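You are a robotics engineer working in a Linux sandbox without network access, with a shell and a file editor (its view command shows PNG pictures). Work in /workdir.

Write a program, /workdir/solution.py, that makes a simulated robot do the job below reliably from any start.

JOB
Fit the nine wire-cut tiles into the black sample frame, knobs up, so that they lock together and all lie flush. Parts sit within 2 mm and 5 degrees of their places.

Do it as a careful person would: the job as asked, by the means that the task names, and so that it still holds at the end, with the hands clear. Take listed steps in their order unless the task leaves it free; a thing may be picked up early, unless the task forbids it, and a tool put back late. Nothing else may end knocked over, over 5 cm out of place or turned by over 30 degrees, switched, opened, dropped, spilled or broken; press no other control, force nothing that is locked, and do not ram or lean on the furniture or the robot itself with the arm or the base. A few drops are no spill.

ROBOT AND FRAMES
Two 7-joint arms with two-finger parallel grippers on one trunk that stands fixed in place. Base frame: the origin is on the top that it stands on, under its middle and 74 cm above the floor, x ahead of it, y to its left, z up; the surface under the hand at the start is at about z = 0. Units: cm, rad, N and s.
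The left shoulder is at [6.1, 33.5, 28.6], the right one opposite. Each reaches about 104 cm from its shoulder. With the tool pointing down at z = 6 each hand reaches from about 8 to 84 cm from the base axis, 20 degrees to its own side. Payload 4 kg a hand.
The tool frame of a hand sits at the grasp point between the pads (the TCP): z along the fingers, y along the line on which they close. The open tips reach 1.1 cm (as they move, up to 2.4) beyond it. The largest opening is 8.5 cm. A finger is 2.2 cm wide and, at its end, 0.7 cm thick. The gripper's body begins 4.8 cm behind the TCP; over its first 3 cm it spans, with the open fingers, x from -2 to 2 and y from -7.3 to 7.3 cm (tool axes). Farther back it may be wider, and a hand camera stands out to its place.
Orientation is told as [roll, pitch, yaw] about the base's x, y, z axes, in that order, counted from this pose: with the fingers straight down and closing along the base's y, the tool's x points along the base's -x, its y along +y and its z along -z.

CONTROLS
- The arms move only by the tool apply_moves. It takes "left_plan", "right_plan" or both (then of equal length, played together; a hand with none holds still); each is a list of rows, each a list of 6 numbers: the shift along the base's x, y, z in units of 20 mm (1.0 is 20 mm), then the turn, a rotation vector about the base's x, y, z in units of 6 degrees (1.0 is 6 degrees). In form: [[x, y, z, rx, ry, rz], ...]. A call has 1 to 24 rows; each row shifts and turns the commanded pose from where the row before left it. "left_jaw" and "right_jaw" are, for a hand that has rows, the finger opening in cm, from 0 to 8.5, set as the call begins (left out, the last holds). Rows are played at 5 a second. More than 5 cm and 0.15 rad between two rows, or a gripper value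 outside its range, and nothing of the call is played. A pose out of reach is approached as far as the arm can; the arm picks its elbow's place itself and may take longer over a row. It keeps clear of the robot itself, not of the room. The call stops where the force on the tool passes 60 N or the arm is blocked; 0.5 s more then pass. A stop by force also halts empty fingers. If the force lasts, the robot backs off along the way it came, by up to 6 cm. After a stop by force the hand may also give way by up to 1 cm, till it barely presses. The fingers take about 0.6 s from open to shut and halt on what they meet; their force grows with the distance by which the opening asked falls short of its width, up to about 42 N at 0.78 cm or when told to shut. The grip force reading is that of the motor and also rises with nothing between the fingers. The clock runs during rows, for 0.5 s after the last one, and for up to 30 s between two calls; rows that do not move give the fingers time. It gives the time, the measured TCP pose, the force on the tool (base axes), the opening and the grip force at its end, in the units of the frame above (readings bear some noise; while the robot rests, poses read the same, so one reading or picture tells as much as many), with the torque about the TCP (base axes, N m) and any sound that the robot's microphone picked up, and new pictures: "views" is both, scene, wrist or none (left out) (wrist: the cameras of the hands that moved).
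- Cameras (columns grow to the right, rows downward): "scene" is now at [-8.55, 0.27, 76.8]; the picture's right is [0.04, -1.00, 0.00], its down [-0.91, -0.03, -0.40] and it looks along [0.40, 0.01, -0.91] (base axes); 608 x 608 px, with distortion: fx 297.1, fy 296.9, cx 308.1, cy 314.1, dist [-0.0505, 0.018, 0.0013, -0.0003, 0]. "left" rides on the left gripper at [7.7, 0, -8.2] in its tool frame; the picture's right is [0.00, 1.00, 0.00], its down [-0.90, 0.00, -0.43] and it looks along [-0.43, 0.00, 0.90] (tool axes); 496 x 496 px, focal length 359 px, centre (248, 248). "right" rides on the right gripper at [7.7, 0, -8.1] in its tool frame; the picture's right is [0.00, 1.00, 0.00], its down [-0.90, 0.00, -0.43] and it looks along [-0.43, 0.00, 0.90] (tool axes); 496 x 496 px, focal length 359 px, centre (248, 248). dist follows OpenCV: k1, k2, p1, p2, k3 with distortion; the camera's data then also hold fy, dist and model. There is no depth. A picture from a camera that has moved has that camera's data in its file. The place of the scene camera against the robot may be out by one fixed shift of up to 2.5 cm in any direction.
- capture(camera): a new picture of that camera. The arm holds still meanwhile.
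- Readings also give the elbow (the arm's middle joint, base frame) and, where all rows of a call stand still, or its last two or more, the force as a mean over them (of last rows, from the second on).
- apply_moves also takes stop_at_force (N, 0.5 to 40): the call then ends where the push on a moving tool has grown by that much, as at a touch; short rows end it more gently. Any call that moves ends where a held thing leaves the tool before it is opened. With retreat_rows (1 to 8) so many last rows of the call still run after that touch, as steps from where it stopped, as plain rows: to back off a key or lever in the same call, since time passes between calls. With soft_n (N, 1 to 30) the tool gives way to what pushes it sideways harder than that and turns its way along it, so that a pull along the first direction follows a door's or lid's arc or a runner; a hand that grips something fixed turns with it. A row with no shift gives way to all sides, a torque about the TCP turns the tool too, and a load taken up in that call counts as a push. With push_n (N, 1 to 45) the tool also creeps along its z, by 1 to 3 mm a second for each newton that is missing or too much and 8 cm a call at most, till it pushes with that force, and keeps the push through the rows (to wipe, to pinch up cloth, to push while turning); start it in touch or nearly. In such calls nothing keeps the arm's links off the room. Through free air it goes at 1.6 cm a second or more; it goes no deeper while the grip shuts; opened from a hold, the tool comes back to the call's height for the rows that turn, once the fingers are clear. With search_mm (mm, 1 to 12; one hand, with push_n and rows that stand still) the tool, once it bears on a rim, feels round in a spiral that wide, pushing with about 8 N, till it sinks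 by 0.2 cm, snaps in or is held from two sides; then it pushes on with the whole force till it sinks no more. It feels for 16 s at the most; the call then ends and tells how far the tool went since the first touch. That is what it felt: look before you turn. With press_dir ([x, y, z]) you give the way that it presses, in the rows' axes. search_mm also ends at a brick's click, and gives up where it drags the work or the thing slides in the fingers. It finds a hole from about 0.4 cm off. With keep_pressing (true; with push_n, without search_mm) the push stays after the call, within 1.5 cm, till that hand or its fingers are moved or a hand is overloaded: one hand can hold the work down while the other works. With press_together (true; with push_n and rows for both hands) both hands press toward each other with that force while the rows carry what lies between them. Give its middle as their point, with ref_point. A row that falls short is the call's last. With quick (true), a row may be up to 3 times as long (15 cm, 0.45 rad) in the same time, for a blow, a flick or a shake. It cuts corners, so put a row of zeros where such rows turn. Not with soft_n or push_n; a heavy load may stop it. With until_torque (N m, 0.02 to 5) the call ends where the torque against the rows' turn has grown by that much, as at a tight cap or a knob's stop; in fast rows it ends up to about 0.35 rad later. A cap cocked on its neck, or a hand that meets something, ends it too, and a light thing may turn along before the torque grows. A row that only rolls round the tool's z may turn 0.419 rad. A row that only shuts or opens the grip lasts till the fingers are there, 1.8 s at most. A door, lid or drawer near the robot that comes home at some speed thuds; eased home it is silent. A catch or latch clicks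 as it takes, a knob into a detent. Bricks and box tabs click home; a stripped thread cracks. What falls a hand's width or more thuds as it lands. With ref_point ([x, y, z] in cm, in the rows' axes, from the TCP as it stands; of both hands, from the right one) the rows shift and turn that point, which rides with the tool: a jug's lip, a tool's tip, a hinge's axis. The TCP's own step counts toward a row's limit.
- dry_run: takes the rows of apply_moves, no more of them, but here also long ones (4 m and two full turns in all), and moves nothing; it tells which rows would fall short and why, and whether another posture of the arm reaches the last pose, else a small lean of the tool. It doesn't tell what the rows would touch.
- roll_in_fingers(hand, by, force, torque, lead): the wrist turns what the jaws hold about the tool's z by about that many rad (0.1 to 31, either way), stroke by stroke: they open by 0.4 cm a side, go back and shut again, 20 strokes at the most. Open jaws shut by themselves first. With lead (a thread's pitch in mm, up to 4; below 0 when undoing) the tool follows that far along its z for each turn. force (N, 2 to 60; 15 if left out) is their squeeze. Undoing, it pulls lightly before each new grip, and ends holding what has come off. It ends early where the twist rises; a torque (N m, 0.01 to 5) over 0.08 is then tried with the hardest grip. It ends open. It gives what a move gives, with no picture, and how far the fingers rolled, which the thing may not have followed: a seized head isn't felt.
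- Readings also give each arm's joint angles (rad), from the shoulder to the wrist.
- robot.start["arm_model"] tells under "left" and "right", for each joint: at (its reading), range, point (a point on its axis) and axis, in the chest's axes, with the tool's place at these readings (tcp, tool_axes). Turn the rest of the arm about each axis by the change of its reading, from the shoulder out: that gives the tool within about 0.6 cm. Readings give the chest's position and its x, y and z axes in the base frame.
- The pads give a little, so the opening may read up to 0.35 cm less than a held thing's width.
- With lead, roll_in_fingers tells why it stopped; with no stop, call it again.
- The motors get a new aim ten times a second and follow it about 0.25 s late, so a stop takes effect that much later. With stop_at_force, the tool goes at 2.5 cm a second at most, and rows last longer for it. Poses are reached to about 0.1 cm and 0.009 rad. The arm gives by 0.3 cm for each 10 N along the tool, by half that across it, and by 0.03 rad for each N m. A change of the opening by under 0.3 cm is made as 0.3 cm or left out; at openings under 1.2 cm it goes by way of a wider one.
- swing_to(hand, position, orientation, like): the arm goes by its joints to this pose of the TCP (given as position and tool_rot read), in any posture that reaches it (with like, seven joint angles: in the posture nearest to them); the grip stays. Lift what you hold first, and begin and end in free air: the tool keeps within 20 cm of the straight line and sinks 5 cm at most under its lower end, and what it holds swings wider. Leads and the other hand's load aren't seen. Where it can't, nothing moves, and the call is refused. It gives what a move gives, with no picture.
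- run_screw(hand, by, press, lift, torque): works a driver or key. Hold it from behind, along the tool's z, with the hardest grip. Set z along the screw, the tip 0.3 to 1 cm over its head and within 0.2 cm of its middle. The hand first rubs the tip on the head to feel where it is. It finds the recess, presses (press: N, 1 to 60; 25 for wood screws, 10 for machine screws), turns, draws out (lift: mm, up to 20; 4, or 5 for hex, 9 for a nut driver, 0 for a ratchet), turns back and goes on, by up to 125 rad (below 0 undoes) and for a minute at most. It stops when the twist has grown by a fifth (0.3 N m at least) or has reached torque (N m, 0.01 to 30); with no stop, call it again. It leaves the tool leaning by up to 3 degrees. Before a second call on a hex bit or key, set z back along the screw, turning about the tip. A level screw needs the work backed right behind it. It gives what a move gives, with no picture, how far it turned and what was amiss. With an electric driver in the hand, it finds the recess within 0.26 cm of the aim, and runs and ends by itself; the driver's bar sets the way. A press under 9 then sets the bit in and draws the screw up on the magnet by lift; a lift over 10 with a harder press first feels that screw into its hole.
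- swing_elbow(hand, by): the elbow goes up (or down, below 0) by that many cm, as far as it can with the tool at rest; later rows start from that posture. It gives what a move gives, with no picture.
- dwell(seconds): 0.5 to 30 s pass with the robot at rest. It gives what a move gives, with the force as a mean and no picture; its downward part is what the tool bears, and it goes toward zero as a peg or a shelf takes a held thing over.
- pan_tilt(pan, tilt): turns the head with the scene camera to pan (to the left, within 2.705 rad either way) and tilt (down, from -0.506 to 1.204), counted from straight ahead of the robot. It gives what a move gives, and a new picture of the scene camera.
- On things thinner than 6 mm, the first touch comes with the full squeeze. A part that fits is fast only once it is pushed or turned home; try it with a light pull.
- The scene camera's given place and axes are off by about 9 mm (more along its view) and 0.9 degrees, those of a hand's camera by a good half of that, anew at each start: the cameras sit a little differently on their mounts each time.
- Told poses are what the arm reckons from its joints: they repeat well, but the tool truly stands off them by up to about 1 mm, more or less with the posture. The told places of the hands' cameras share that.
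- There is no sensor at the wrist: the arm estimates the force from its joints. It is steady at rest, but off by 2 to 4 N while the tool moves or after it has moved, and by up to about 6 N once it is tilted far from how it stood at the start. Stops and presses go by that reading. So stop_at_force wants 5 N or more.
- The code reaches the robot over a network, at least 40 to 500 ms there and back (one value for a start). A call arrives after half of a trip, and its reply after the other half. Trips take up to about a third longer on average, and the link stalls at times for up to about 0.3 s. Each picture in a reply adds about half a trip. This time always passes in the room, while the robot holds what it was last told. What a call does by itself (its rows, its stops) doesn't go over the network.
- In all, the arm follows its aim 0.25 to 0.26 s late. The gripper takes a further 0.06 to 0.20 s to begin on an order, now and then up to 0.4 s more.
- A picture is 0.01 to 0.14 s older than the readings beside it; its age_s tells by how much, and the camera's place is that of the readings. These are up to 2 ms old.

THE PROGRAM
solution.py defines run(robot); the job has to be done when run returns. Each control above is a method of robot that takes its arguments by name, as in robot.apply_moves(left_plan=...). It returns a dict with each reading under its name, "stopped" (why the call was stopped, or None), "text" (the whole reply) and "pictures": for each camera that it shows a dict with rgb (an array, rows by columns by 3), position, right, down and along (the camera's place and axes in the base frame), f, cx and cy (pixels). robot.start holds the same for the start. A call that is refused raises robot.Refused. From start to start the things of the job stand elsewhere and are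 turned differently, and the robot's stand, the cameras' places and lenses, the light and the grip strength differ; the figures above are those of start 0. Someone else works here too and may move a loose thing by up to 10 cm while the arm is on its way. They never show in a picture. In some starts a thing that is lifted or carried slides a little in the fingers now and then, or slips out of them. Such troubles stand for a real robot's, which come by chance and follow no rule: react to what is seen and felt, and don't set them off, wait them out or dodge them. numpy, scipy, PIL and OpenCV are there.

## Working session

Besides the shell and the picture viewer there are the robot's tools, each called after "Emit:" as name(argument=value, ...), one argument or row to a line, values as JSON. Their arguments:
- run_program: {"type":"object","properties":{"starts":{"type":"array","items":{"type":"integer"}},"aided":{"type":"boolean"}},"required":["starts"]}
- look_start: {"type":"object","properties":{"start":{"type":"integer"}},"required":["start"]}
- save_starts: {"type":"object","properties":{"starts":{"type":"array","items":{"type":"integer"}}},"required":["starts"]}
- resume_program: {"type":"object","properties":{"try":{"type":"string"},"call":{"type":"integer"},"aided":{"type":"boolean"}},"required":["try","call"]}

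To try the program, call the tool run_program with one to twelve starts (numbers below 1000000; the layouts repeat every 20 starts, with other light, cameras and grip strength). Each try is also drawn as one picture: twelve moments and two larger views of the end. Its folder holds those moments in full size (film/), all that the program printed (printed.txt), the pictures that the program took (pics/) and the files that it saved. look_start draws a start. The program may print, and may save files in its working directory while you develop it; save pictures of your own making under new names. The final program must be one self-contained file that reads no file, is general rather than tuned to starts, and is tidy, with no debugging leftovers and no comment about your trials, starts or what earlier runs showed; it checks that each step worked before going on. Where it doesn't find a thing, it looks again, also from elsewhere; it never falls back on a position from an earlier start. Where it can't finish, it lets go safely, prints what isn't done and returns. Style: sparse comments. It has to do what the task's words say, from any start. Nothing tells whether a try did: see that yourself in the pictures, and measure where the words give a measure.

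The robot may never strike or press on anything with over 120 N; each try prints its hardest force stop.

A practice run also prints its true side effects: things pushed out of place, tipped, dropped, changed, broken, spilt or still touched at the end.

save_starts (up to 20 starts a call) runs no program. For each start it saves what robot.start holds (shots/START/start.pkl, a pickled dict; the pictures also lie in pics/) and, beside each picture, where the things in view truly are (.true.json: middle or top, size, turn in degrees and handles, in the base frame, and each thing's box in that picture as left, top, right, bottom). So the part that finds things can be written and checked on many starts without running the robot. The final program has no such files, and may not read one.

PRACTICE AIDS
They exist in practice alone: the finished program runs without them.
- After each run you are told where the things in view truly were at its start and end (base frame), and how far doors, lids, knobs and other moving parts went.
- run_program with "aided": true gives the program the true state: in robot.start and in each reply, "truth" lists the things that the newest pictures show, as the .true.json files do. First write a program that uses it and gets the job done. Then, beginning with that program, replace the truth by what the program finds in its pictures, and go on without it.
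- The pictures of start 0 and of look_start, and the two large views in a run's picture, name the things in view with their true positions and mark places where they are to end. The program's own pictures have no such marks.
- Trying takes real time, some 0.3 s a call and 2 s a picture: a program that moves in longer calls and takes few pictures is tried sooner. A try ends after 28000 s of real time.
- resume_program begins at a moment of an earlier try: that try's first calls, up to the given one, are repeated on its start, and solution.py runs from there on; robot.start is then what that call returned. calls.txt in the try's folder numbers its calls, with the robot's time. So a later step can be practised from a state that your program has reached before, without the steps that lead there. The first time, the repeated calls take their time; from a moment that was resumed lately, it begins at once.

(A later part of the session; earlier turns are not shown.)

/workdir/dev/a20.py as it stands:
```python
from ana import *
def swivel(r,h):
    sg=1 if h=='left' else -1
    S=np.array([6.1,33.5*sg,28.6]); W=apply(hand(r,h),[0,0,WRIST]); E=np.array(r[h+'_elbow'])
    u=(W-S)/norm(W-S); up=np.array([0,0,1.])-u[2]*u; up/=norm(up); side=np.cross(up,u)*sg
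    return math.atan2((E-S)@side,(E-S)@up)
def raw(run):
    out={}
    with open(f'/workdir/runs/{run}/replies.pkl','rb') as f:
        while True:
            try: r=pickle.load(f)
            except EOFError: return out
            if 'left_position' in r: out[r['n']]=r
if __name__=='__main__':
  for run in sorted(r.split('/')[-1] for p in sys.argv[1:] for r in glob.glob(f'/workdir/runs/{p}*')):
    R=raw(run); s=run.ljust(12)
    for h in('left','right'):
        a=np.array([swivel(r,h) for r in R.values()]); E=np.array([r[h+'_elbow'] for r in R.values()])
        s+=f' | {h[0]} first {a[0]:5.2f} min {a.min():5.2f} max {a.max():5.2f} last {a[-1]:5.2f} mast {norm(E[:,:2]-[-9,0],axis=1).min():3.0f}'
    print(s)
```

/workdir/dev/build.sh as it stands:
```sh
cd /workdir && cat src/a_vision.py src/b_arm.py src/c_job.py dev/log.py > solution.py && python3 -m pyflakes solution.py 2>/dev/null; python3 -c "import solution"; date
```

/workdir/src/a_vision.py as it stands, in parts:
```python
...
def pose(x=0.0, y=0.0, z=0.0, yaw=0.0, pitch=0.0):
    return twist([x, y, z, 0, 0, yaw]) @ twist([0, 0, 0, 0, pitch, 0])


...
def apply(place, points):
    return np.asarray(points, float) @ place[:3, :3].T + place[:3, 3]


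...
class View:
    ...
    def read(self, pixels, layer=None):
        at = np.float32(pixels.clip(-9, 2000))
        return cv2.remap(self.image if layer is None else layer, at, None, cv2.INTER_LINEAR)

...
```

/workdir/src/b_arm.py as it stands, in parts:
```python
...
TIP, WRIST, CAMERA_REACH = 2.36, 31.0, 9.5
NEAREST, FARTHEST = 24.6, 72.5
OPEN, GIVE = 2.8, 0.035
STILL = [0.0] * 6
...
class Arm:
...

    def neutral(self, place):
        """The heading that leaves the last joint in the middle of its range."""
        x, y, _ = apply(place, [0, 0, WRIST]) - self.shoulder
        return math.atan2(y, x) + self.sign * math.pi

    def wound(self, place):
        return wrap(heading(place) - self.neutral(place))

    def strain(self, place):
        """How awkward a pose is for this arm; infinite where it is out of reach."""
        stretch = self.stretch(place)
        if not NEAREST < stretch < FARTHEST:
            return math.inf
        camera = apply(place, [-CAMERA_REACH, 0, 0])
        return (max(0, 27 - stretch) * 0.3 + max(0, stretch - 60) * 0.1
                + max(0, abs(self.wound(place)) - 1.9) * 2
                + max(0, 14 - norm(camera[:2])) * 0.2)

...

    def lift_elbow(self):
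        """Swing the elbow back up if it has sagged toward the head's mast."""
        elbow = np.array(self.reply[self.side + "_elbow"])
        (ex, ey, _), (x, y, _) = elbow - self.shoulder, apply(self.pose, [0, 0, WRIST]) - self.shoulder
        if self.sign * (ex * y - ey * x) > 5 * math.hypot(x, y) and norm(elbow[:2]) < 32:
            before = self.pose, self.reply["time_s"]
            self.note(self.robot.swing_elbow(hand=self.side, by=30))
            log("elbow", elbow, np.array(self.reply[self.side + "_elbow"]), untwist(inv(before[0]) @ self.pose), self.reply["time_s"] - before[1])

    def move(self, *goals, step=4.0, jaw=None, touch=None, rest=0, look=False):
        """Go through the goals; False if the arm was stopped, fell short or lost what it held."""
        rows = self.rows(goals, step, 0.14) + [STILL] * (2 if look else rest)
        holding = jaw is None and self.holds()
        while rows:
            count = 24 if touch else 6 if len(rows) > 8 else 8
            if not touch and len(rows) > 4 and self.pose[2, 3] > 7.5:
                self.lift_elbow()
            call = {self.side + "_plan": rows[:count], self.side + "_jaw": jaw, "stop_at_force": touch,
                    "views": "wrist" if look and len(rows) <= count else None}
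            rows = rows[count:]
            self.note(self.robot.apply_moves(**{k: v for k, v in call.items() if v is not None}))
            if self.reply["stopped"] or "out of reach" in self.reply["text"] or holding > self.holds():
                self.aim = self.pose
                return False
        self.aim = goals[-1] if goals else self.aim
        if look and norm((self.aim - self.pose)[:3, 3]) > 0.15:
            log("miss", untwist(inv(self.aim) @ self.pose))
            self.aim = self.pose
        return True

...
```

```bash
cd /workdir; (cd dev; python3 a20.py 016); for r in runs/016*; do echo == $r elbows $(grep -c " elbow \[" $r/log.txt) ruled $(grep -c "ruled" $r/log.txt); grep -E "locate|failed|left the|out of reach|blocked|leant|aside" $r/log.txt | cut -c1-140; done; grep -h "elbow" runs/016_start2[78]/log.txt | head -40 | cut -c1-200
```

```text
016_start22  | l first  0.73 min -0.56 max  0.74 last  0.07 mast  18 | r first  0.54 min -0.31 max  0.66 last -0.03 mast  28
016_start27  | l first -0.10 min -0.24 max  0.75 last  0.36 mast  23 | r first -0.34 min -0.34 max  0.42 last  0.07 mast  18
016_start28  | l first  0.35 min -0.72 max  0.62 last -0.35 mast  13 | r first  0.81 min -0.55 max  0.82 last  0.07 mast   8
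016_start31  | l first  0.24 min -0.95 max  0.78 last  0.17 mast  15 | r first  0.78 min -0.53 max  0.78 last -0.38 mast   7
== runs/016_start22 elbows 2 ruled 0
#9    ! swing_elbow right hand out of reach, approached as far as the arm can: row 1
#34    ! swing_elbow left hand out of reach, approached as far as the arm can: row 1
== runs/016_start27 elbows 4 ruled 4
#21    ! swing_elbow left hand out of reach, approached as far as the arm can: row 1
#66    ! swing_elbow right hand out of reach, approached as far as the arm can: row 1
#68    ! swing_elbow right hand out of reach, approached as far as the arm can: row 1
#182    ! swing_elbow right hand out of reach, approached as far as the arm can: row 1
== runs/016_start28 elbows 79 ruled 1
#36    ! swing_elbow right hand out of reach, approached as far as the arm can: row 1
#39    ! swing_elbow right hand out of reach, approached as far as the arm can: row 1
#41    ! swing_elbow right hand out of reach, approached as far as the arm can: row 1
#45    ! swing_elbow right hand out of reach, approached as far as the arm can: row 1
#47    ! swing_elbow right hand out of reach, approached as far as the arm can: row 1
#51    ! swing_elbow right hand out of reach, approached as far as the arm can: row 1
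#54    ! swing_elbow right hand out of reach, approached as far as the arm can: row 1
#56    ! swing_elbow right hand out of reach, approached as far as the arm can: row 1
#60    ! swing_elbow right hand out of reach, approached as far as the arm can: row 1
#62    ! swing_elbow right hand out of reach, approached as far as the arm can: row 1
#66    ! swing_elbow right hand out of reach, approached as far as the arm can: row 1
#68    ! swing_elbow right hand out of reach, approached as far as the arm can: row 1
#71    ! swing_elbow right hand out of reach, approached as far as the arm can: row 1
#77    ! swing_elbow right hand out of reach, approached as far as the arm can: row 1
#82    ! swing_elbow right hand out of reach, approached as far as the arm can: row 1
#95    ! swing_elbow left hand out of reach, approached as far as the arm can: row 1
#101    ! swing_elbow left hand out of reach, approached as far as the arm can: row 1
#115    ! swing_elbow left hand out of reach, approached as far as the arm can: row 1
#117    ! swing_elbow left hand out of reach, approached as far as the arm can: row 1
#119    ! swing_elbow left hand out of reach, approached as far as the arm can: row 1
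#125    ! swing_elbow left hand out of reach, approached as far as the arm can: row 1
#138    ! swing_elbow left hand out of reach, approached as far as the arm can: row 1
#140    ! swing_elbow left hand out of reach, approached as far as the arm can: row 1
#142    ! swing_elbow left hand out of reach, approached as far as the arm can: row 1
#148    ! swing_elbow left hand out of reach, approached as far as the arm can: row 1
#150    ! swing_elbow left hand out of reach, approached as far as the arm can: row 1
#159    ! swing_elbow left hand out of reach, approached as far as the arm can: row 1
#161    ! swing_elbow left hand out of reach, approached as far as the arm can: row 1
#166    ! apply_moves stopped in row 4 (left hand): the held thing left the tool
#166 aside (1, 1) 0.00 [35.860 -21.700 8.180]
#169    ! swing_elbow left hand out of reach, approached as far as the arm can: row 1
#171    ! swing_elbow left hand out of reach, approached as far as the arm can: row 1
#173    ! swing_elbow left hand out of reach, approached as far as the arm can: row 1
#179    ! swing_elbow right hand out of reach, approached as far as the arm can: row 1
#183    ! swing_elbow right hand out of reach, approached as far as the arm can: row 1
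#185    ! swing_elbow right hand out of reach, approached as far as the arm can: row 1
#187    ! swing_elbow right hand out of reach, approached as far as the arm can: row 1
#189    ! swing_elbow right hand out of reach, approached as far as the arm can: row 1
#196    ! swing_elbow right hand out of reach, approached as far as the arm can: row 1
#198    ! swing_elbow right hand out of reach, approached as far as the arm can: row 1
#200    ! swing_elbow right hand out of reach, approached as far as the arm can: row 1
#209    ! swing_elbow right hand out of reach, approached as far as the arm can: row 1
#216    ! swing_elbow right hand out of reach, approached as far as the arm can: row 1
#229    ! swing_elbow right hand out of reach, approached as far as the arm can: row 1
#231    ! swing_elbow right hand out of reach, approached as far as the arm can: row 1
#236    ! apply_moves stopped in row 4 (right hand): the held thing left the tool
#236 aside (0, -1) 0.00 [54.770 -27.270 8.140]
#248    ! swing_elbow right hand out of reach, approached as far as the arm can: row 1
#250    ! swing_elbow right hand out of reach, approached as far as the arm can: row 1
#252    ! swing_elbow right hand out of reach, approached as far as the arm can: row 1
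#258    ! swing_elbow right hand out of reach, approached as far as the arm can: row 1
#260    ! swing_elbow right hand out of reach, approached as far as the arm can: row 1
#262    ! swing_elbow right hand out of reach, approached as far as the arm can: row 1
#264    ! swing_elbow right hand out of reach, approached as far as the arm can: row 1
#275    ! swing_elbow right hand out of reach, approached as far as the arm can: row 1
#277    ! swing_elbow right hand out of reach, approached as far as the arm can: row 1
#284    ! swing_elbow right hand out of reach, approached as far as the arm can: row 1
#286    ! swing_elbow right hand out of reach, approached as far as the arm can: row 1
#303    ! swing_elbow right hand out of reach, approached as far as the arm can: row 1
#305    ! swing_elbow right hand out of reach, approached as far as the arm can: row 1
#307    ! swing_elbow right hand out of reach, approached as far as the arm can: row 1
#313    ! swing_elbow right hand out of reach, approached as far as the arm can: row 1
#314    ! apply_moves stopped in row 6 (right hand): the held thing left the tool
#314 aside (-1, 1) 0.00 [34.980 -17.910 8.160]
#317    ! swing_elbow right hand out of reach, approached as far as the arm can: row 1
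#320    ! swing_elbow right hand out of reach, approached as far as the arm can: row 1
#323    ! swing_elbow right hand out of reach, approached as far as the arm can: row 1
#325    ! swing_elbow right hand out of reach, approached as far as the arm can: row 1
#327    ! swing_elbow right hand out of reach, approached as far as the arm can: row 1
#332    ! apply_moves stopped in row 4 (right hand): the held thing left the tool
#332 aside (-1, 1) 0.00 [31.000 -18.580 8.070]
#335    ! swing_elbow right hand out of reach, approached as far as the arm can: row 1
#344    ! apply_moves stopped in row 7 (right hand): the held thing left the tool
#344 aside (-1, 1) 0.00 [38.370 -18.080 8.190]
#347    ! swing_elbow right hand out of reach, approached as far as the arm can: row 1
#350    ! swing_elbow right hand out of reach, approached as far as the arm can: row 1
#353    ! swing_elbow right hand out of reach, approached as far as the arm can: row 1
#355    ! swing_elbow right hand out of reach, approached as far as the arm can: row 1
#357    ! swing_elbow right hand out of reach, approached as far as the arm can: row 1
#373    ! swing_elbow right hand out of reach, approached as far as the arm can: row 1
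#375    ! swing_elbow right hand out of reach, approached as far as the arm can: row 1
#381    ! swing_elbow left hand out of reach, approached as far as the arm can: row 1
#383    ! swing_elbow left hand out of reach, approached as far as the arm can: row 1
#389    ! swing_elbow left hand out of reach, approached as far as the arm can: row 1
#401    ! swing_elbow left hand out of reach, approached as far as the arm can: row 1
#404    ! swing_elbow left hand out of reach, approached as far as the arm can: row 1
#406    ! swing_elbow left hand out of reach, approached as far as the arm can: row 1
#408    ! swing_elbow left hand out of reach, approached as far as the arm can: row 1
#410    ! swing_elbow left hand out of reach, approached as far as the arm can: row 1
== runs/016_start31 elbows 73 ruled 1
#12    ! swing_elbow right hand out of reach, approached as far as the arm can: row 1
#15    ! swing_elbow right hand out of reach, approached as far as the arm can: row 1
#17    ! swing_elbow right hand out of reach, approached as far as the arm can: row 1
#21    ! swing_elbow right hand out of reach, approached as far as the arm can: row 1
#23    ! swing_elbow right hand out of reach, approached as far as the arm can: row 1
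#27    ! swing_elbow right hand out of reach, approached as far as the arm can: row 1
#30    ! swing_elbow right hand out of reach, approached as far as the arm can: row 1
#32    ! swing_elbow right hand out of reach, approached as far as the arm can: row 1
#40    ! swing_elbow right hand out of reach, approached as far as the arm can: row 1
#91    ! swing_elbow left hand out of reach, approached as far as the arm can: row 1
#93    ! swing_elbow left hand out of reach, approached as far as the arm can: row 1
#95    ! swing_elbow left hand out of reach, approached as far as the arm can: row 1
#102    ! swing_elbow left hand out of reach, approached as far as the arm can: row 1
#104    ! swing_elbow left hand out of reach, approached as far as the arm can: row 1
#106    ! swing_elbow left hand out of reach, approached as far as the arm can: row 1
#116    ! swing_elbow left hand out of reach, approached as far as the arm can: row 1
#118    ! swing_elbow left hand out of reach, approached as far as the arm can: row 1
#120    ! swing_elbow left hand out of reach, approached as far as the arm can: row 1
#122    ! swing_elbow left hand out of reach, approached as far as the arm can: row 1
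#127    ! apply_moves stopped in row 5 (left hand): the held thing left the tool
#127 aside (0, -1) 0.00 [35.390 28.980 8.130]
#130    ! swing_elbow left hand out of reach, approached as far as the arm can: row 1
#135    ! swing_elbow left hand out of reach, approached as far as the arm can: row 1
#137    ! swing_elbow left hand out of reach, approached as far as the arm can: row 1
#143    ! swing_elbow left hand out of reach, approached as far as the arm can: row 1
#145    ! swing_elbow left hand out of reach, approached as far as the arm can: row 1
#147    ! swing_elbow left hand out of reach, approached as far as the arm can: row 1
#156    ! swing_elbow left hand out of reach, approached as far as the arm can: row 1
#158    ! swing_elbow left hand out of reach, approached as far as the arm can: row 1
#164    ! swing_elbow left hand out of reach, approached as far as the arm can: row 1
#166    ! swing_elbow left hand out of reach, approached as far as the arm can: row 1
#176    ! swing_elbow left hand out of reach, approached as far as the arm can: row 1
#178    ! swing_elbow left hand out of reach, approached as far as the arm can: row 1
#184    ! swing_elbow left hand out of reach, approached as far as the arm can: row 1
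#193    ! swing_elbow left hand out of reach, approached as far as the arm can: row 1
#195    ! swing_elbow left hand out of reach, approached as far as the arm can: row 1
#197    ! swing_elbow left hand out of reach, approached as far as the arm can: row 1
#199    ! swing_elbow left hand out of reach, approached as far as the arm can: row 1
#204    ! apply_moves stopped in row 5 (left hand): the held thing left the tool
#204 aside (1, -1) 0.00 [41.420 -8.530 8.130]
#207    ! swing_elbow left hand out of reach, approached as far as the arm can: row 1
#210    ! swing_elbow left hand out of reach, approached as far as the arm can: row 1
#213    ! swing_elbow left hand out of reach, approached as far as the arm can: row 1
#224    ! swing_elbow left hand out of reach, approached as far as the arm can: row 1
#238    ! swing_elbow left hand out of reach, approached as far as the arm can: row 1
#240    ! swing_elbow left hand out of reach, approached as far as the arm can: row 1
#242    ! swing_elbow left hand out of reach, approached as far as the arm can: row 1
#249    ! swing_elbow left hand out of reach, approached as far as the arm can: row 1
#251    ! swing_elbow left hand out of reach, approached as far as the arm can: row 1
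#265    ! swing_elbow left hand out of reach, approached as far as the arm can: row 1
#267    ! swing_elbow left hand out of reach, approached as far as the arm can: row 1
#273    ! swing_elbow left hand out of reach, approached as far as the arm can: row 1
#281    ! swing_elbow left hand out of reach, approached as far as the arm can: row 1
#283    ! swing_elbow left hand out of reach, approached as far as the arm can: row 1
#290    ! swing_elbow right hand out of reach, approached as far as the arm can: row 1
#292    ! swing_elbow right hand out of reach, approached as far as the arm can: row 1
#298    ! apply_moves stopped in row 4 (right hand): the held thing left the tool
#298 aside (-1, 0) 0.00 [12.190 22.190 8.220]
#301    ! swing_elbow right hand out of reach, approached as far as the arm can: row 1
#304    ! swing_elbow right hand out of reach, approached as far as the arm can: row 1
#307    ! swing_elbow right hand out of reach, approached as far as the arm can: row 1
#309    ! swing_elbow right hand out of reach, approached as far as the arm can: row 1
#311    ! swing_elbow right hand out of reach, approached as far as the arm can: row 1
#313    ! swing_elbow right hand out of reach, approached as far as the arm can: row 1
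#320    ! swing_elbow right hand out of reach, approached as far as the arm can: row 1
#322    ! swing_elbow right hand out of reach, approached as far as the arm can: row 1
#324    ! swing_elbow right hand out of reach, approached as far as the arm can: row 1
#339    ! swing_elbow right hand out of reach, approached as far as the arm can: row 1
#341    ! swing_elbow right hand out of reach, approached as far as the arm can: row 1
#348    ! swing_elbow right hand out of reach, approached as far as the arm can: row 1
#350    ! swing_elbow right hand out of reach, approached as far as the arm can: row 1
#352    ! swing_elbow right hand out of reach, approached as far as the arm can: row 1
#354    ! swing_elbow right hand out of reach, approached as far as the arm can: row 1
#356    ! swing_elbow right hand out of reach, approached as far as the arm can: row 1
#368    ! swing_elbow right hand out of reach, approached as far as the arm can: row 1
#371    ! swing_elbow right hand out of reach, approached as far as the arm can: row 1
#373    ! swing_elbow right hand out of reach, approached as far as the arm can: row 1
#375    ! swing_elbow right hand out of reach, approached as far as the arm can: row 1
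#377    ! swing_elbow right hand out of reach, approached as far as the arm can: row 1
#21    ! swing_elbow left hand out of reach, approached as far as the arm can: row 1
#21 elbow [5.890 17.620 67.820] [9.200 19.400 68.310] [-0.019 0.025 -0.010 -0.000 0.000 0.000] 2.10
#66    ! swing_elbow right hand out of reach, approached as far as the arm can: row 1
#66 elbow [12.970 -27.590 69.700] [12.970 -27.590 69.700] [0.009 0.005 -0.000 -0.000 0.000 0.000] 1.60
#68    ! swing_elbow right hand out of reach, approached as far as the arm can: row 1
#68 elbow [17.280 -21.480 67.510] [18.820 -25.200 67.890] [-0.075 0.096 0.050 -0.000 0.001 -0.000] 1.70
#182    ! swing_elbow right hand out of reach, approached as far as the arm can: row 1
#182 elbow [10.200 -16.900 67.210] [13.310 -19.380 67.700] [-0.010 0.010 -0.010 0.000 0.000 0.000] 3.60
#36    ! swing_elbow right hand out of reach, approached as far as the arm can: row 1
#36 elbow [10.010 -17.210 67.400] [11.190 -19.310 68.120] [0.026 -0.010 0.020 -0.000 -0.002 0.000] 1.70
#39    ! swing_elbow right hand out of reach, approached as far as the arm can: row 1
#39 elbow [12.500 -16.900 66.900] [13.710 -19.090 67.620] [0.019 -0.023 0.030 0.002 -0.002 -0.000] 1.90
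#41    ! swing_elbow right hand out of reach, approached as far as the arm can: row 1
#41 elbow [11.900 -16.080 66.700] [13.190 -18.110 67.300] [0.012 0.019 0.020 0.002 -0.000 0.004] 1.40
#45    ! swing_elbow right hand out of reach, approached as far as the arm can: row 1
#45 elbow [11.000 -13.920 65.800] [14.390 -18.800 67.300] [-0.022 0.035 -0.010 0.001 0.000 -0.005] 2.30
#47    ! swing_elbow right hand out of reach, approached as far as the arm can: row 1
#47 elbow [11.690 -15.090 66.310] [12.880 -16.990 66.900] [-0.011 0.020 0.030 -0.002 0.000 0.002] 1.40
#51    ! swing_elbow right hand out of reach, approached as far as the arm can: row 1
#51 elbow [10.610 -13.620 65.700] [14.090 -18.300 67.200] [-0.012 -0.016 0.020 -0.000 -0.000 0.001] 2.40
#54    ! swing_elbow right hand out of reach, approached as far as the arm can: row 1
#54 elbow [15.900 -10.090 62.510] [17.090 -11.490 63.000] [-0.020 -0.011 0.020 -0.002 -0.000 -0.001] 1.70
#56    ! swing_elbow right hand out of reach, approached as far as the arm can: row 1
#56 elbow [16.200 -11.290 63.200] [17.800 -13.290 63.890] [-0.021 0.006 0.000 -0.000 0.002 -0.002] 1.30
#60    ! swing_elbow right hand out of reach, approached as far as the arm can: row 1
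#60 elbow [16.480 -12.780 64.000] [17.990 -14.710 64.600] [-0.001 0.014 0.010 0.000 0.000 0.000] 1.80
#62    ! swing_elbow right hand out of reach, approached as far as the arm can: row 1
#62 elbow [18.000 -12.800 63.610] [19.310 -14.700 64.100] [-0.038 -0.052 0.010 0.000 0.000 -0.001] 1.40
#66    ! swing_elbow right hand out of reach, approached as far as the arm can: row 1
#66 elbow [19.390 -12.390 62.810] [20.900 -14.580 63.420] [0.045 0.025 -0.010 0.000 -0.000 -0.001] 2.10
#68    ! swing_elbow right hand out of reach, approached as far as the arm can: row 1
#68 elbow [20.800 -15.910 64.100] [21.190 -17.600 64.690] [0.002 -0.014 -0.000 0.002 -0.003 0.002] 1.30
#71    ! swing_elbow right hand out of reach, approached as far as the arm can: row 1
#71 elbow [25.580 -16.920 62.200] [27.120 -23.710 63.790] [0.026 -0.015 0.020 0.002 -0.002 -0.000] 2.60
#77    ! swing_elbow right hand out of reach, approached as far as the arm can: row 1
#77 elbow [10.790 -23.910 69.410] [11.300 -27.090 69.890] [-0.000 0.020 -0.010 0.000 -0.000 -0.000] 2.40
#82    ! swing_elbow right hand out of reach, approached as far as the arm can: row 1
#82 elbow [11.620 -19.890 68.220] [13.800 -23.100 68.790] [0.002 -0.036 -0.000 -0.000 -0.000 0.000] 1.80
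#95    ! swing_elbow left hand out of reach, approached as far as the arm can: row 1
#95 elbow [-5.500 12.300 63.400] [4.890 20.810 68.910] [-0.017 0.036 0.060 -0.002 -0.000 0.000] 2.60
```

```bash
cd /workdir/dev; python3 - <<'EOF'
from a20 import *
for run in ('016_start28','016_start31'):
    R=raw(run); print(run)
    for k,r in R.items():
        for h in('left','right'):
            E=np.array(r[h+'_elbow'])
            if norm(E[:2]-[-9,0])<15 and (h+'_plan' in r['kw'] and len(r['kw'][h+'_plan'])>3 or 'by' in r['kw']):
                print(k,h[0],'swing' if 'by' in r['kw'] else len(r['kw'][h+'_plan']),np.round(r[h+'_position']),np.round(r[h+'_tool_rot'],1),'E',np.round(E),'%.2f'%swivel(r,h),np.round(r[h+'_joint angles'],1))
EOF
grep -E "plan|ruled|dry" ../runs/016_start31/log.txt | tail -14 | cut -c1-170
```

```text
016_start28
94 l 6 [21.  1. 20.] [ 0.  -0.   1.1] E [-6. 12. 63.] -0.72 [-1.1 -0.6 -1.8  1.9 -0.6  1.2  1.6]
253 r 7 [ 6. 15.  9.] [-0.   0.   0.4] E [-2. -7. 60.] -0.34 [-1.3 -0.7 -2.7  1.7 -0.4  0.9  2.4]
254 r 6 [ 6. 16.  4.] [-0.   0.   0.4] E [-2. -4. 58.] -0.33 [-1.3 -0.8 -2.7  1.7 -0.5  0.8  2.5]
257 r 6 [10. 14.  8.] [-0.   0.   0.1] E [-2. -6. 60.] -0.39 [-1.3 -0.7 -2.6  1.7 -0.5  0.9  2.2]
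258 r swing [10. 14.  8.] [-0.  0.  0.] E [ 3. -7. 61.] -0.19 [-1.5 -0.7 -2.9  1.7 -0.2  0.8  2. ]
259 r 6 [18. 11.  8.] [-0.   0.  -0.8] E [ 3. -6. 61.] -0.39 [-1.5 -0.7 -2.6  1.8 -0.5  0.8  1.6]
016_start31
293 r 6 [12. 22. 13.] [0.  0.  0.1] E [ 1. -3. 58.] -0.39 [-1.5 -0.8 -2.6  1.3 -0.4  1.1  2.1]
295 r 7 [12. 22.  4.] [0.  0.  0.1] E [ 1.  0. 54.] -0.39 [-1.5 -0.9 -2.7  1.4 -0.5  0.9  2.2]
298 r 6 [12. 22.  8.] [0.  0.  0.1] E [ 1. -2. 56.] -0.38 [-1.5 -0.8 -2.7  1.4 -0.4  1.   2.2]
300 r 4 [12. 22. 10.] [0.  0.  0.1] E [ 1. -2. 57.] -0.39 [-1.5 -0.8 -2.6  1.4 -0.4  1.   2.2]
302 r 6 [12. 22. 17.] [0.  0.  0.1] E [ 3. -5. 60.] -0.28 [-1.5 -0.7 -2.8  1.3 -0.3  1.2  2.1]
308 r 6 [20. 18. 20.] [-0.   0.  -0.7] E [ 3. -6. 61.] -0.45 [-1.5 -0.7 -2.5  1.3 -0.4  1.3  1.5]
310 r 6 [22. 22. 20.] [-0.  -0.  -1.5] E [ 5. -4. 59.] -0.49 [-1.6 -0.8 -2.5  1.2 -0.4  1.3  0.7]
342 r 6 [12. 22. 11.] [-0.   0.   1.7] E [-2. -2. 56.] -0.53 [-1.4 -0.9 -2.5  1.4 -0.6  1.1 -2.4]
344 r 6 [12. 22.  4.] [0.  0.  1.7] E [-2.  1. 53.] -0.51 [-1.4 -1.  -2.5  1.4 -0.6  1.  -2.4]
347 r 6 [13. 20.  8.] [0.  0.  2.1] E [ 0. -2. 57.] -0.42 [-1.4 -0.8 -2.6  1.5 -0.5  1.  -2.1]
349 r 6 [16. 19.  8.] [0.  0.  2.9] E [ 5. -4. 59.] -0.28 [-1.6 -0.8 -2.8  1.5 -0.3  0.9 -1.3]
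#115 plan (0, -1) left 2 0 True 1.18 -0.75 gate [-13.000 -4.410] 0.00 
#134 plan (1, 0) left 2 0 True 1.85 -0.76 gate [4.410 13.000] 0.00 
#155 plan (-1, 1) left 2 0 True -1.73 -1.00 gate [-4.410 13.000] 0.00 
#175 plan (-1, -1) left 2 0 True -1.17 -0.85 gate [-4.410 -13.000] 0.00 
#192 plan (1, -1) left 3 0 True 2.09 0.90 gate [13.000 -4.410] 0.00 
#212 plan (0, 1) left 0 0 True -1.89 2.23 gate [-0.000 13.000] 0.45 
#237 plan (0, -1) left 1 0 True -0.53 -2.32 gate [-0.000 -13.000] 0.42 
#264 plan (1, -1) left 1 0 True -1.10 -2.24 gate [13.000 -4.410] 0.45 
#289 plan (-1, 0) right 0 0 True 1.81 0.56 gate [-13.000 0.000] 0.18 
#306 plan (1, 1) right 3 0 True -1.03 -0.85 gate [13.000 4.410] 0.00 
#336    ! dry_run right hand would fall short: row 3, 4, 5, 6, 7 (row 3: the arm would meet the robot's body; short by 1.5 cm and 0.07 rad; another posture of the arm rea
#337    ! dry_run right hand would fall short: row 3, 4, 5, 6, 7 (row 3: the arm would meet the robot's body; short by 1.5 cm and 0.07 rad; another posture of the arm rea
#337 ruled out (-1, 0) right 3 0 True
#338 plan (-1, 0) right 1 0 True -2.89 2.13 gate [-13.000 0.000] 0.48 
```

```bash
cd /workdir; python3 - <<'EOF'
p='src/b_arm.py'; s=open(p).read()
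def rep(a,b):
    global s
    assert s.count(a)==1,(s.count(a),a)
    s=s.replace(a,b)
def between(a,b,new):
    global s
    i=s.index(a); j=s.index(b,i)
    s=s[:i]+new+s[j:]
between('''    def neutral(self, place):''','''    def wound(self''','''    def bearing(self, place):
        """How far the arm is swung across the body."""
        x, y, _ = apply(place, [0, 0, WRIST]) - self.shoulder
        return -self.sign * math.atan2(y, x)

    def neutral(self, place):
        """The heading that leaves the last joint in the middle of its range."""
        return self.sign * (math.pi - self.bearing(place))

''')
rep('''                + max(0, abs(self.wound(place)) - 1.9) * 2
''','''                + max(0, abs(self.wound(place)) - 1.9) * 2 + max(0, self.bearing(place) - ACROSS) * 15
''')
rep('''NEAREST, FARTHEST = 24.6, 72.5
''','''NEAREST, FARTHEST, ACROSS = 24.6, 72.5, 1.2
''')
between('''    def lift_elbow(self):''','''            before =''','''    def lift_elbow(self):
        """Swing the elbow back up if it has sagged toward the head's mast."""
        elbow = np.array(self.reply[self.side + "_elbow"])
        sag = apply(pose(yaw=self.sign * self.bearing(self.pose)), self.shoulder - elbow)[1]
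        if self.sign * sag > 11 and norm(elbow[:2]) < 30:
''')
rep('''        rows = self.rows(goals, step, 0.14) + [STILL] * (2 if look else rest)
''','''        across = any(self.bearing(place) > ACROSS for place in (self.aim, *goals))
        rows = self.rows(goals, min(step, 2), 0.1) if across else self.rows(goals, step, 0.14)
        rows += [STILL] * (2 if look else rest)
''')
rep('''count = 24 if touch else 6 if len(rows) > 8 else 8''','''count = 24 if touch or len(rows) < 10 else 7''')
open(p,'w').write(s)
EOF
sed -i 's/extra = \[l for l in r\["text"\].split("\\n") if not/extra = [l for l in r["text"].split("\\n") if not (k == "swing_elbow" and "approached as far" in l) and not/' dev/log.py; sh dev/build.sh; cd dev; python3 - <<'EOF'
from a20 import *
class Rb: pass
R=raw('015_start27')
for k,h in ((283,'left'),(307,'left'),(301,'right'),(300,'left')):
    rb=Rb(); rb.start=R[k]; a=Arm(rb,h); E=np.array(R[k][h+'_elbow'])
    x,y,_=apply(a.pose,[0,0,WRIST])-a.shoulder
    print(k,'%.2f'%swivel(R[k],h),'bearing %.2f'%a.bearing(a.pose),'sag %.1f'%(a.sign*apply(pose(yaw=a.sign*a.bearing(a.pose)),a.shoulder-E)[1]), a.neutral(a.pose)-(math.atan2(y,x)+a.sign*math.pi))
R=raw('016_start28'); rb=Rb(); rb.start=R[253]; a=Arm(rb,'right'); E=np.array(R[253]['right_elbow']); print(swivel(R[253],'right'),a.bearing(a.pose),a.sign*apply(pose(yaw=a.sign*a.bearing(a.pose)),a.shoulder-E)[1])
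EOF
```

```text
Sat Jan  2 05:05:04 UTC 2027
283 -1.64 bearing 1.25 sag 10.2 0.0
307 -0.95 bearing 1.10 sag 21.0 0.0
301 0.12 bearing 1.04 sag -3.3 0.0
300 -0.22 bearing -0.59 sag 5.8 0.0
-0.3363466360870574 1.566930456978241 8.68319301185376
```

Emit:
run_program(
  starts=[47,31,28,46,32,35,37,39],
)

```text
start 47: the program ran to its end; ended at 532 s after 284 calls; force stops 0; side effects: none; picture: runs/017_start47/film.png
truly, at the start (base frame, cm): steel tile middle [26.2, -24.1, 1.4], turned -4.0 degrees; brass tile middle [32.9, 32.6, 1.4], turned -37.0 degrees; steel tile middle [17.5, -36.6, 1.4], turned -51.0 degrees; brass tile middle [47.6, 10.8, 1.4], turned -12.0 degrees; copper tile middle [39.0, -31.6, 1.4], turned -116.0 degrees; brass tile middle [12.9, 12.8, 1.4], turned -107.0 degrees; steel tile middle [12.5, -13.0, 1.4], turned -105.0 degrees; brass tile middle [45.9, 21.7, 1.4], turned 23.0 degrees; steel tile middle [11.3, 24.3, 1.4], turned 105.0 degrees; leaflet middle [80.1, -40.0, 13.3], turned 90.0 degrees
truly, at the end (base frame, cm): steel tile middle [19.7, 2.0, 2.2], turned -90.0 degrees; brass tile middle [24.1, 2.4, 2.2], turned -90.0 degrees; steel tile middle [28.6, 2.7, 2.2], turned -90.0 degrees; brass tile middle [20.4, -2.0, 2.2], turned -90.0 degrees; copper tile middle [24.5, -1.9, 2.2], turned -90.0 degrees; brass tile middle [28.5, -1.7, 2.2], turned -90.0 degrees; steel tile middle [20.5, -6.0, 2.2], turned -90.0 degrees; brass tile middle [24.8, -6.8, 2.2], turned -90.0 degrees; steel tile middle [29.2, -6.0, 2.2], turned -90.0 degrees; wire carton middle [53.0, 45.0, 2.3], turned -96.0 degrees
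All nine tiles lie flush in the frame.

start 31: the program ran to its end; ended at 473 s after 263 calls; force stops 0; side effects: none; picture: runs/017_start31/film.png
truly, at the start (base frame, cm): steel tile middle [24.4, -9.9, 1.4], turned -134.0 degrees; brass tile middle [12.1, 22.0, 1.4], turned 8.0 degrees; steel tile middle [33.9, -11.0, 1.4], turned -158.0 degrees; brass tile middle [35.5, 29.8, 1.4], turned 60.0 degrees; copper tile middle [24.6, -22.3, 1.4], turned 84.0 degrees; brass tile middle [57.2, 39.9, 1.4], turned 79.0 degrees; steel tile middle [43.7, -9.2, 1.4], turned -19.0 degrees; brass tile middle [51.4, 13.5, 1.4], turned 82.0 degrees; steel tile middle [25.6, 27.5, 1.4], turned -77.0 degrees
truly, at the end (base frame, cm): steel tile middle [29.7, 12.1, 2.2], turned -90.0 degrees; brass tile middle [34.1, 12.4, 2.2], turned -90.0 degrees; steel tile middle [38.6, 12.8, 2.2], turned -90.0 degrees; brass tile middle [30.5, 8.0, 2.2], turned -90.0 degrees; copper tile middle [34.5, 8.1, 2.2], turned -90.0 degrees; brass tile middle [38.6, 8.4, 2.2], turned -90.0 degrees; steel tile middle [30.6, 4.0, 2.2], turned -90.0 degrees; brass tile middle [34.9, 3.2, 2.2], turned -90.0 degrees; steel tile middle [39.3, 4.0, 2.2], turned -90.0 degrees
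All nine tiles lie flush in the frame.

start 28: the program ran to its end; ended at 579 s after 300 calls; force stops 0; side effects: none; picture: runs/017_start28/film.png
truly, at the start (base frame, cm): steel tile middle [6.8, 15.3, 1.4], turned 25.0 degrees; brass tile middle [58.3, 16.9, 1.4], turned 106.0 degrees; steel tile middle [19.0, -16.9, 1.4], turned -179.0 degrees; brass tile middle [55.5, -29.2, 1.4], turned 164.0 degrees; copper tile middle [24.3, -6.5, 1.4], turned 78.0 degrees; brass tile middle [50.6, 7.9, 1.4], turned 54.0 degrees; steel tile middle [39.3, 10.8, 1.4], turned 83.0 degrees; brass tile middle [52.8, -13.8, 1.4], turned 96.0 degrees; steel tile middle [35.8, -22.5, 1.4], turned 117.0 degrees
truly, at the end (base frame, cm): steel tile middle [42.1, 0.3, 2.2], turned 180.0 degrees; brass tile middle [42.3, -4.1, 2.2], turned 179.0 degrees; steel tile middle [42.7, -8.6, 2.2], turned -180.0 degrees; brass tile middle [38.0, -0.4, 2.2], turned 180.0 degrees; copper tile middle [38.0, -4.5, 2.2], turned 180.0 degrees; brass tile middle [38.3, -8.5, 2.2], turned 180.0 degrees; steel tile middle [34.0, -0.5, 2.2], turned 180.0 degrees; brass tile middle [33.2, -4.8, 2.2], turned 180.0 degrees; steel tile middle [34.0, -9.2, 2.2], turned -180.0 degrees; leaflet middle [0.0, -60.1, 13.3], turned 0.0 degrees
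All nine tiles lie flush in the frame.

start 46: the program ran to its end; ended at 508 s after 279 calls; force stops 0; side effects: none; picture: runs/017_start46/film.png
truly, at the start (base frame, cm): steel tile middle [41.7, 21.8, 1.4], turned 41.0 degrees; brass tile middle [30.5, 29.5, 1.4], turned 72.0 degrees; steel tile middle [44.0, -4.5, 1.4], turned 65.0 degrees; brass tile middle [22.4, 45.4, 1.4], turned -35.0 degrees; copper tile middle [17.3, -15.9, 1.4], turned 48.0 degrees; brass tile middle [10.0, -4.9, 1.4], turned -30.0 degrees; steel tile middle [22.7, -2.6, 1.4], turned 25.0 degrees; brass tile middle [8.7, 12.9, 1.4], turned -14.0 degrees; steel tile middle [41.0, 5.6, 1.4], turned 179.0 degrees; wire carton middle [53.0, 60.0, 2.3], turned -96.0 degrees
truly, at the end (base frame, cm): steel tile middle [19.7, 17.1, 2.2], turned -90.0 degrees; brass tile middle [24.1, 17.4, 2.2], turned -90.0 degrees; steel tile middle [28.5, 17.7, 2.2], turned -90.0 degrees; brass tile middle [20.5, 13.1, 2.2], turned -90.0 degrees; copper tile middle [24.5, 13.1, 2.2], turned -90.0 degrees; brass tile middle [28.5, 13.3, 2.2], turned -90.0 degrees; steel tile middle [20.5, 9.0, 2.2], turned -90.0 degrees; brass tile middle [24.8, 8.2, 2.2], turned -90.0 degrees; steel tile middle [29.3, 9.0, 2.2], turned -90.0 degrees
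All nine tiles lie flush in the frame.

start 32: the program ran to its end; ended at 490 s after 259 calls; force stops 0; side effects: none; picture: runs/017_start32/film.png
truly, at the start (base frame, cm): steel tile middle [45.4, 0.4, 1.4], turned 131.0 degrees; brass tile middle [40.8, 22.9, 1.4], turned 30.0 degrees; steel tile middle [51.2, -20.3, 1.4], turned 14.0 degrees; brass tile middle [44.8, 10.0, 1.4], turned -78.0 degrees; copper tile middle [9.7, 13.5, 1.4], turned -76.0 degrees; brass tile middle [16.8, 25.3, 1.4], turned -145.0 degrees; steel tile middle [27.5, -17.6, 1.4], turned -102.0 degrees; brass tile middle [44.1, 35.6, 1.4], turned -172.0 degrees; steel tile middle [30.4, 24.9, 1.4], turned -62.0 degrees; wire carton middle [58.0, 55.0, 2.3], turned -96.0 degrees; leaflet middle [85.1, -30.0, 13.3], turned 90.0 degrees
truly, at the end (base frame, cm): steel tile middle [24.7, 12.0, 2.2], turned -90.0 degrees; brass tile middle [29.1, 12.3, 2.2], turned -90.0 degrees; steel tile middle [33.5, 12.8, 2.2], turned -90.0 degrees; brass tile middle [25.5, 8.0, 2.2], turned -90.0 degrees; copper tile middle [29.5, 8.0, 2.2], turned -90.0 degrees; brass tile middle [33.5, 8.3, 2.2], turned -90.0 degrees; steel tile middle [25.6, 4.0, 2.2], turned -90.0 degrees; brass tile middle [29.9, 3.2, 2.2], turned -90.0 degrees; steel tile middle [34.3, 4.0, 2.2], turned -90.0 degrees
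All nine tiles lie flush in the frame.

start 35: the program ran to its end; ended at 451 s after 266 calls; force stops 0; side effects: none; picture: runs/017_start35/film.png
truly, at the start (base frame, cm): steel tile middle [27.9, -17.5, 1.4], turned -124.0 degrees; brass tile middle [15.1, 15.6, 1.4], turned 136.0 degrees; steel tile middle [12.2, -7.4, 1.4], turned -111.0 degrees; brass tile middle [45.2, 35.3, 1.4], turned -171.0 degrees; copper tile middle [62.5, -0.1, 1.4], turned -80.0 degrees; brass tile middle [35.8, 30.2, 1.4], turned 9.0 degrees; steel tile middle [23.9, -8.8, 1.4], turned 63.0 degrees; brass tile middle [53.9, 30.6, 1.4], turned -159.0 degrees; steel tile middle [53.9, 9.6, 1.4], turned 159.0 degrees; wire carton middle [63.0, 55.0, 2.3], turned -96.0 degrees
truly, at the end (base frame, cm): steel tile middle [29.7, 12.1, 2.2], turned -90.0 degrees; brass tile middle [34.2, 12.4, 2.2], turned -90.0 degrees; steel tile middle [38.6, 12.8, 2.2], turned -90.0 degrees; brass tile middle [30.5, 8.0, 2.2], turned -90.0 degrees; copper tile middle [34.5, 8.0, 2.2], turned -90.0 degrees; brass tile middle [38.5, 8.3, 2.2], turned -90.0 degrees; steel tile middle [30.5, 4.0, 2.2], turned -90.0 degrees; brass tile middle [34.9, 3.2, 2.2], turned -90.0 degrees; steel tile middle [39.3, 4.0, 2.2], turned -90.0 degrees
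All nine tiles lie flush in the frame.

start 37: the program ran to its end; ended at 459 s after 244 calls; force stops 0; side effects: none; picture: runs/017_start37/film.png
truly, at the start (base frame, cm): steel tile middle [14.0, -6.5, 1.4], turned 148.0 degrees; brass tile middle [21.4, 14.7, 1.4], turned -83.0 degrees; steel tile middle [11.9, -15.9, 1.4], turned -133.0 degrees; brass tile middle [-2.2, 11.6, 1.4], turned -17.0 degrees; copper tile middle [26.3, -24.3, 1.4], turned 12.0 degrees; brass tile middle [20.4, -16.5, 1.4], turned -23.0 degrees; steel tile middle [47.4, -23.7, 1.4], turned -63.0 degrees; brass tile middle [28.2, 34.1, 1.4], turned 65.0 degrees; steel tile middle [39.7, 16.5, 1.4], turned -174.0 degrees
truly, at the end (base frame, cm): steel tile middle [24.7, 2.1, 2.2], turned -90.0 degrees; brass tile middle [29.1, 2.4, 2.2], turned -90.0 degrees; steel tile middle [33.6, 2.7, 2.2], turned -90.0 degrees; brass tile middle [25.5, -2.0, 2.2], turned -90.0 degrees; copper tile middle [29.5, -1.9, 2.2], turned -91.0 degrees; brass tile middle [33.5, -1.7, 2.2], turned -90.0 degrees; steel tile middle [25.5, -6.0, 2.2], turned -90.0 degrees; brass tile middle [29.8, -6.8, 2.2], turned -90.0 degrees; steel tile middle [34.2, -6.0, 2.2], turned -90.0 degrees
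All nine tiles lie flush in the frame.

start 39: the program ran to its end; ended at 440 s after 240 calls; force stops 0; side effects: none; picture: runs/017_start39/film.png
truly, at the start (base frame, cm): steel tile middle [36.6, -23.1, 1.4], turned 65.0 degrees; brass tile middle [26.5, 20.6, 1.4], turned -29.0 degrees; steel tile middle [6.0, -19.6, 1.4], turned -178.0 degrees; brass tile middle [44.9, 14.5, 1.4], turned -146.0 degrees; copper tile middle [24.9, -14.6, 1.4], turned 53.0 degrees; brass tile middle [25.4, 38.4, 1.4], turned 102.0 degrees; steel tile middle [42.4, -10.9, 1.4], turned -92.0 degrees; brass tile middle [10.8, 6.6, 1.4], turned 68.0 degrees; steel tile middle [34.5, 22.5, 1.4], turned -12.0 degrees
truly, at the end (base frame, cm): steel tile middle [24.7, 7.1, 2.2], turned -90.0 degrees; brass tile middle [29.1, 7.4, 2.2], turned -90.0 degrees; steel tile middle [33.5, 7.7, 2.2], turned -90.0 degrees; brass tile middle [25.5, 3.1, 2.2], turned -90.0 degrees; copper tile middle [29.5, 3.1, 2.2], turned -90.0 degrees; brass tile middle [33.5, 3.3, 2.2], turned -90.0 degrees; steel tile middle [25.5, -1.0, 2.2], turned -90.0 degrees; brass tile middle [29.9, -1.7, 2.2], turned -90.0 degrees; steel tile middle [34.3, -1.0, 2.2], turned -90.0 degrees
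All nine tiles lie flush in the frame.
```

```bash
cd /workdir; cp solution.py dev/good_017.py; (cd dev; python3 a20.py 017); for r in runs/017*; do echo == $r elbows $(grep -c " elbow \[" $r/log.txt) ruled $(grep -c "ruled" $r/log.txt) downs $(grep -c " down " $r/log.txt); grep -E "locate|failed|left the|out of reach|blocked|leant|NOGATE|False" $r/log.txt | cut -c1-140; grep plan $r/log.txt | awk '$7!="0"' | cut -c1-100; done
```

```text
017_start28  | l first  0.35 min -0.81 max  0.62 last -0.34 mast   9 | r first  0.81 min -0.55 max  0.82 last  0.10 mast  21
017_start31  | l first  0.24 min -0.04 max  0.98 last  0.17 mast  29 | r first  0.78 min -0.53 max  0.78 last  0.33 mast  19
017_start32  | l first  0.53 min -0.57 max  0.53 last -0.20 mast  19 | r first  0.50 min -0.34 max  0.79 last  0.06 mast  22
017_start35  | l first  0.50 min -0.22 max  0.82 last  0.07 mast  23 | r first  0.77 min -0.60 max  0.77 last  0.30 mast  18
017_start37  | l first  0.19 min -0.14 max  0.98 last  0.01 mast  26 | r first  1.04 min -0.48 max  1.05 last  0.03 mast  19
017_start39  | l first  0.19 min -0.06 max  0.94 last  0.60 mast  28 | r first  0.83 min -0.48 max  0.84 last  0.06 mast  18
017_start46  | l first  0.60 min -0.71 max  0.60 last -0.15 mast  11 | r first  0.30 min -0.29 max  0.76 last -0.01 mast  27
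017_start47  | l first -0.02 min -0.26 max  0.27 last  0.06 mast  20 | r first -0.22 min -0.22 max  0.67 last  0.02 mast  24
== runs/017_start28 elbows 20 ruled 0 downs 10
#135    ! apply_moves stopped in row 4 (left hand): the held thing left the tool
#240    ! apply_moves stopped in row 7 (left hand): the held thing left the tool
#210 plan (-1, 1) right 1 -0.17 True 0.54 0.88 gate [-4.410 13.000] 0.68 
#266 plan (-1, -1) left 1 -0.35 True 0.26 2.12 gate [-4.410 -13.000] 1.47 
== runs/017_start31 elbows 2 ruled 0 downs 11
#219 plan (1, 1) left 2 -0.35 True -0.66 -0.67 gate [4.410 13.000] 1.56 
#236 plan (-1, 0) left 2 -0.55 True 0.50 -0.63 gate [-13.000 0.000] 2.20 
== runs/017_start32 elbows 6 ruled 0 downs 10
#114    ! apply_moves stopped in row 7 (right hand): the held thing left the tool
== runs/017_start35 elbows 2 ruled 0 downs 13
#215    ! apply_moves stopped in row 6 (left hand): the held thing left the tool
#240 plan (-1, 0) left 0 -0.17 True 0.28 2.07 gate [-13.000 -0.000] 0.68 
== runs/017_start37 elbows 2 ruled 0 downs 10
#181 plan (1, 0) left 1 -0.17 True -0.36 -1.99 gate [13.000 0.000] 1.02 
#221 plan (0, -1) left 2 -0.55 True 0.98 -0.35 gate [0.000 -13.000] 4.84 
== runs/017_start39 elbows 1 ruled 0 downs 10
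#186 plan (0, 1) left 1 -0.17 True -0.04 -2.19 gate [0.000 13.000] 1.59 
#204 plan (-1, 1) left 0 -0.55 True 1.31 1.88 gate [-13.000 4.410] 2.20 
== runs/017_start46 elbows 14 ruled 1 downs 10
#157 plan (-1, 0) left 0 0 True -1.72 2.29 gate [-4.410 -0.000] 1.23 NOGATE
#220 plan (-1, -1) left 1 0.17 True -0.62 -2.46 gate [-4.410 -4.410] 2.00 NOGATE
#203 plan (1, 0) left 2 -0.35 True 0.81 -0.47 gate [13.000 0.000] 1.40 
#220 plan (-1, -1) left 1 0.17 True -0.62 -2.46 gate [-4.410 -4.410] 2.00 NOGATE
#246 plan (0, -1) left 2 -0.35 True -0.80 -0.41 gate [-0.000 -13.000] 4.81 
== runs/017_start47 elbows 0 ruled 6 downs 10
#178 plan (-1, -1) right 3 -0.17 True 0.85 -1.07 gate [-13.000 -4.410] 0.68 
#201 plan (1, -1) right 0 -0.17 True 0.01 0.40 gate [13.000 -4.410] 0.68 
#226 plan (-1, 1) right 3 -0.55 True 0.38 -0.73 gate [-4.410 13.000] 2.27 
#255 plan (1, 1) right 1 -0.35 True -1.05 1.97 gate [4.410 13.000] 2.01 
```

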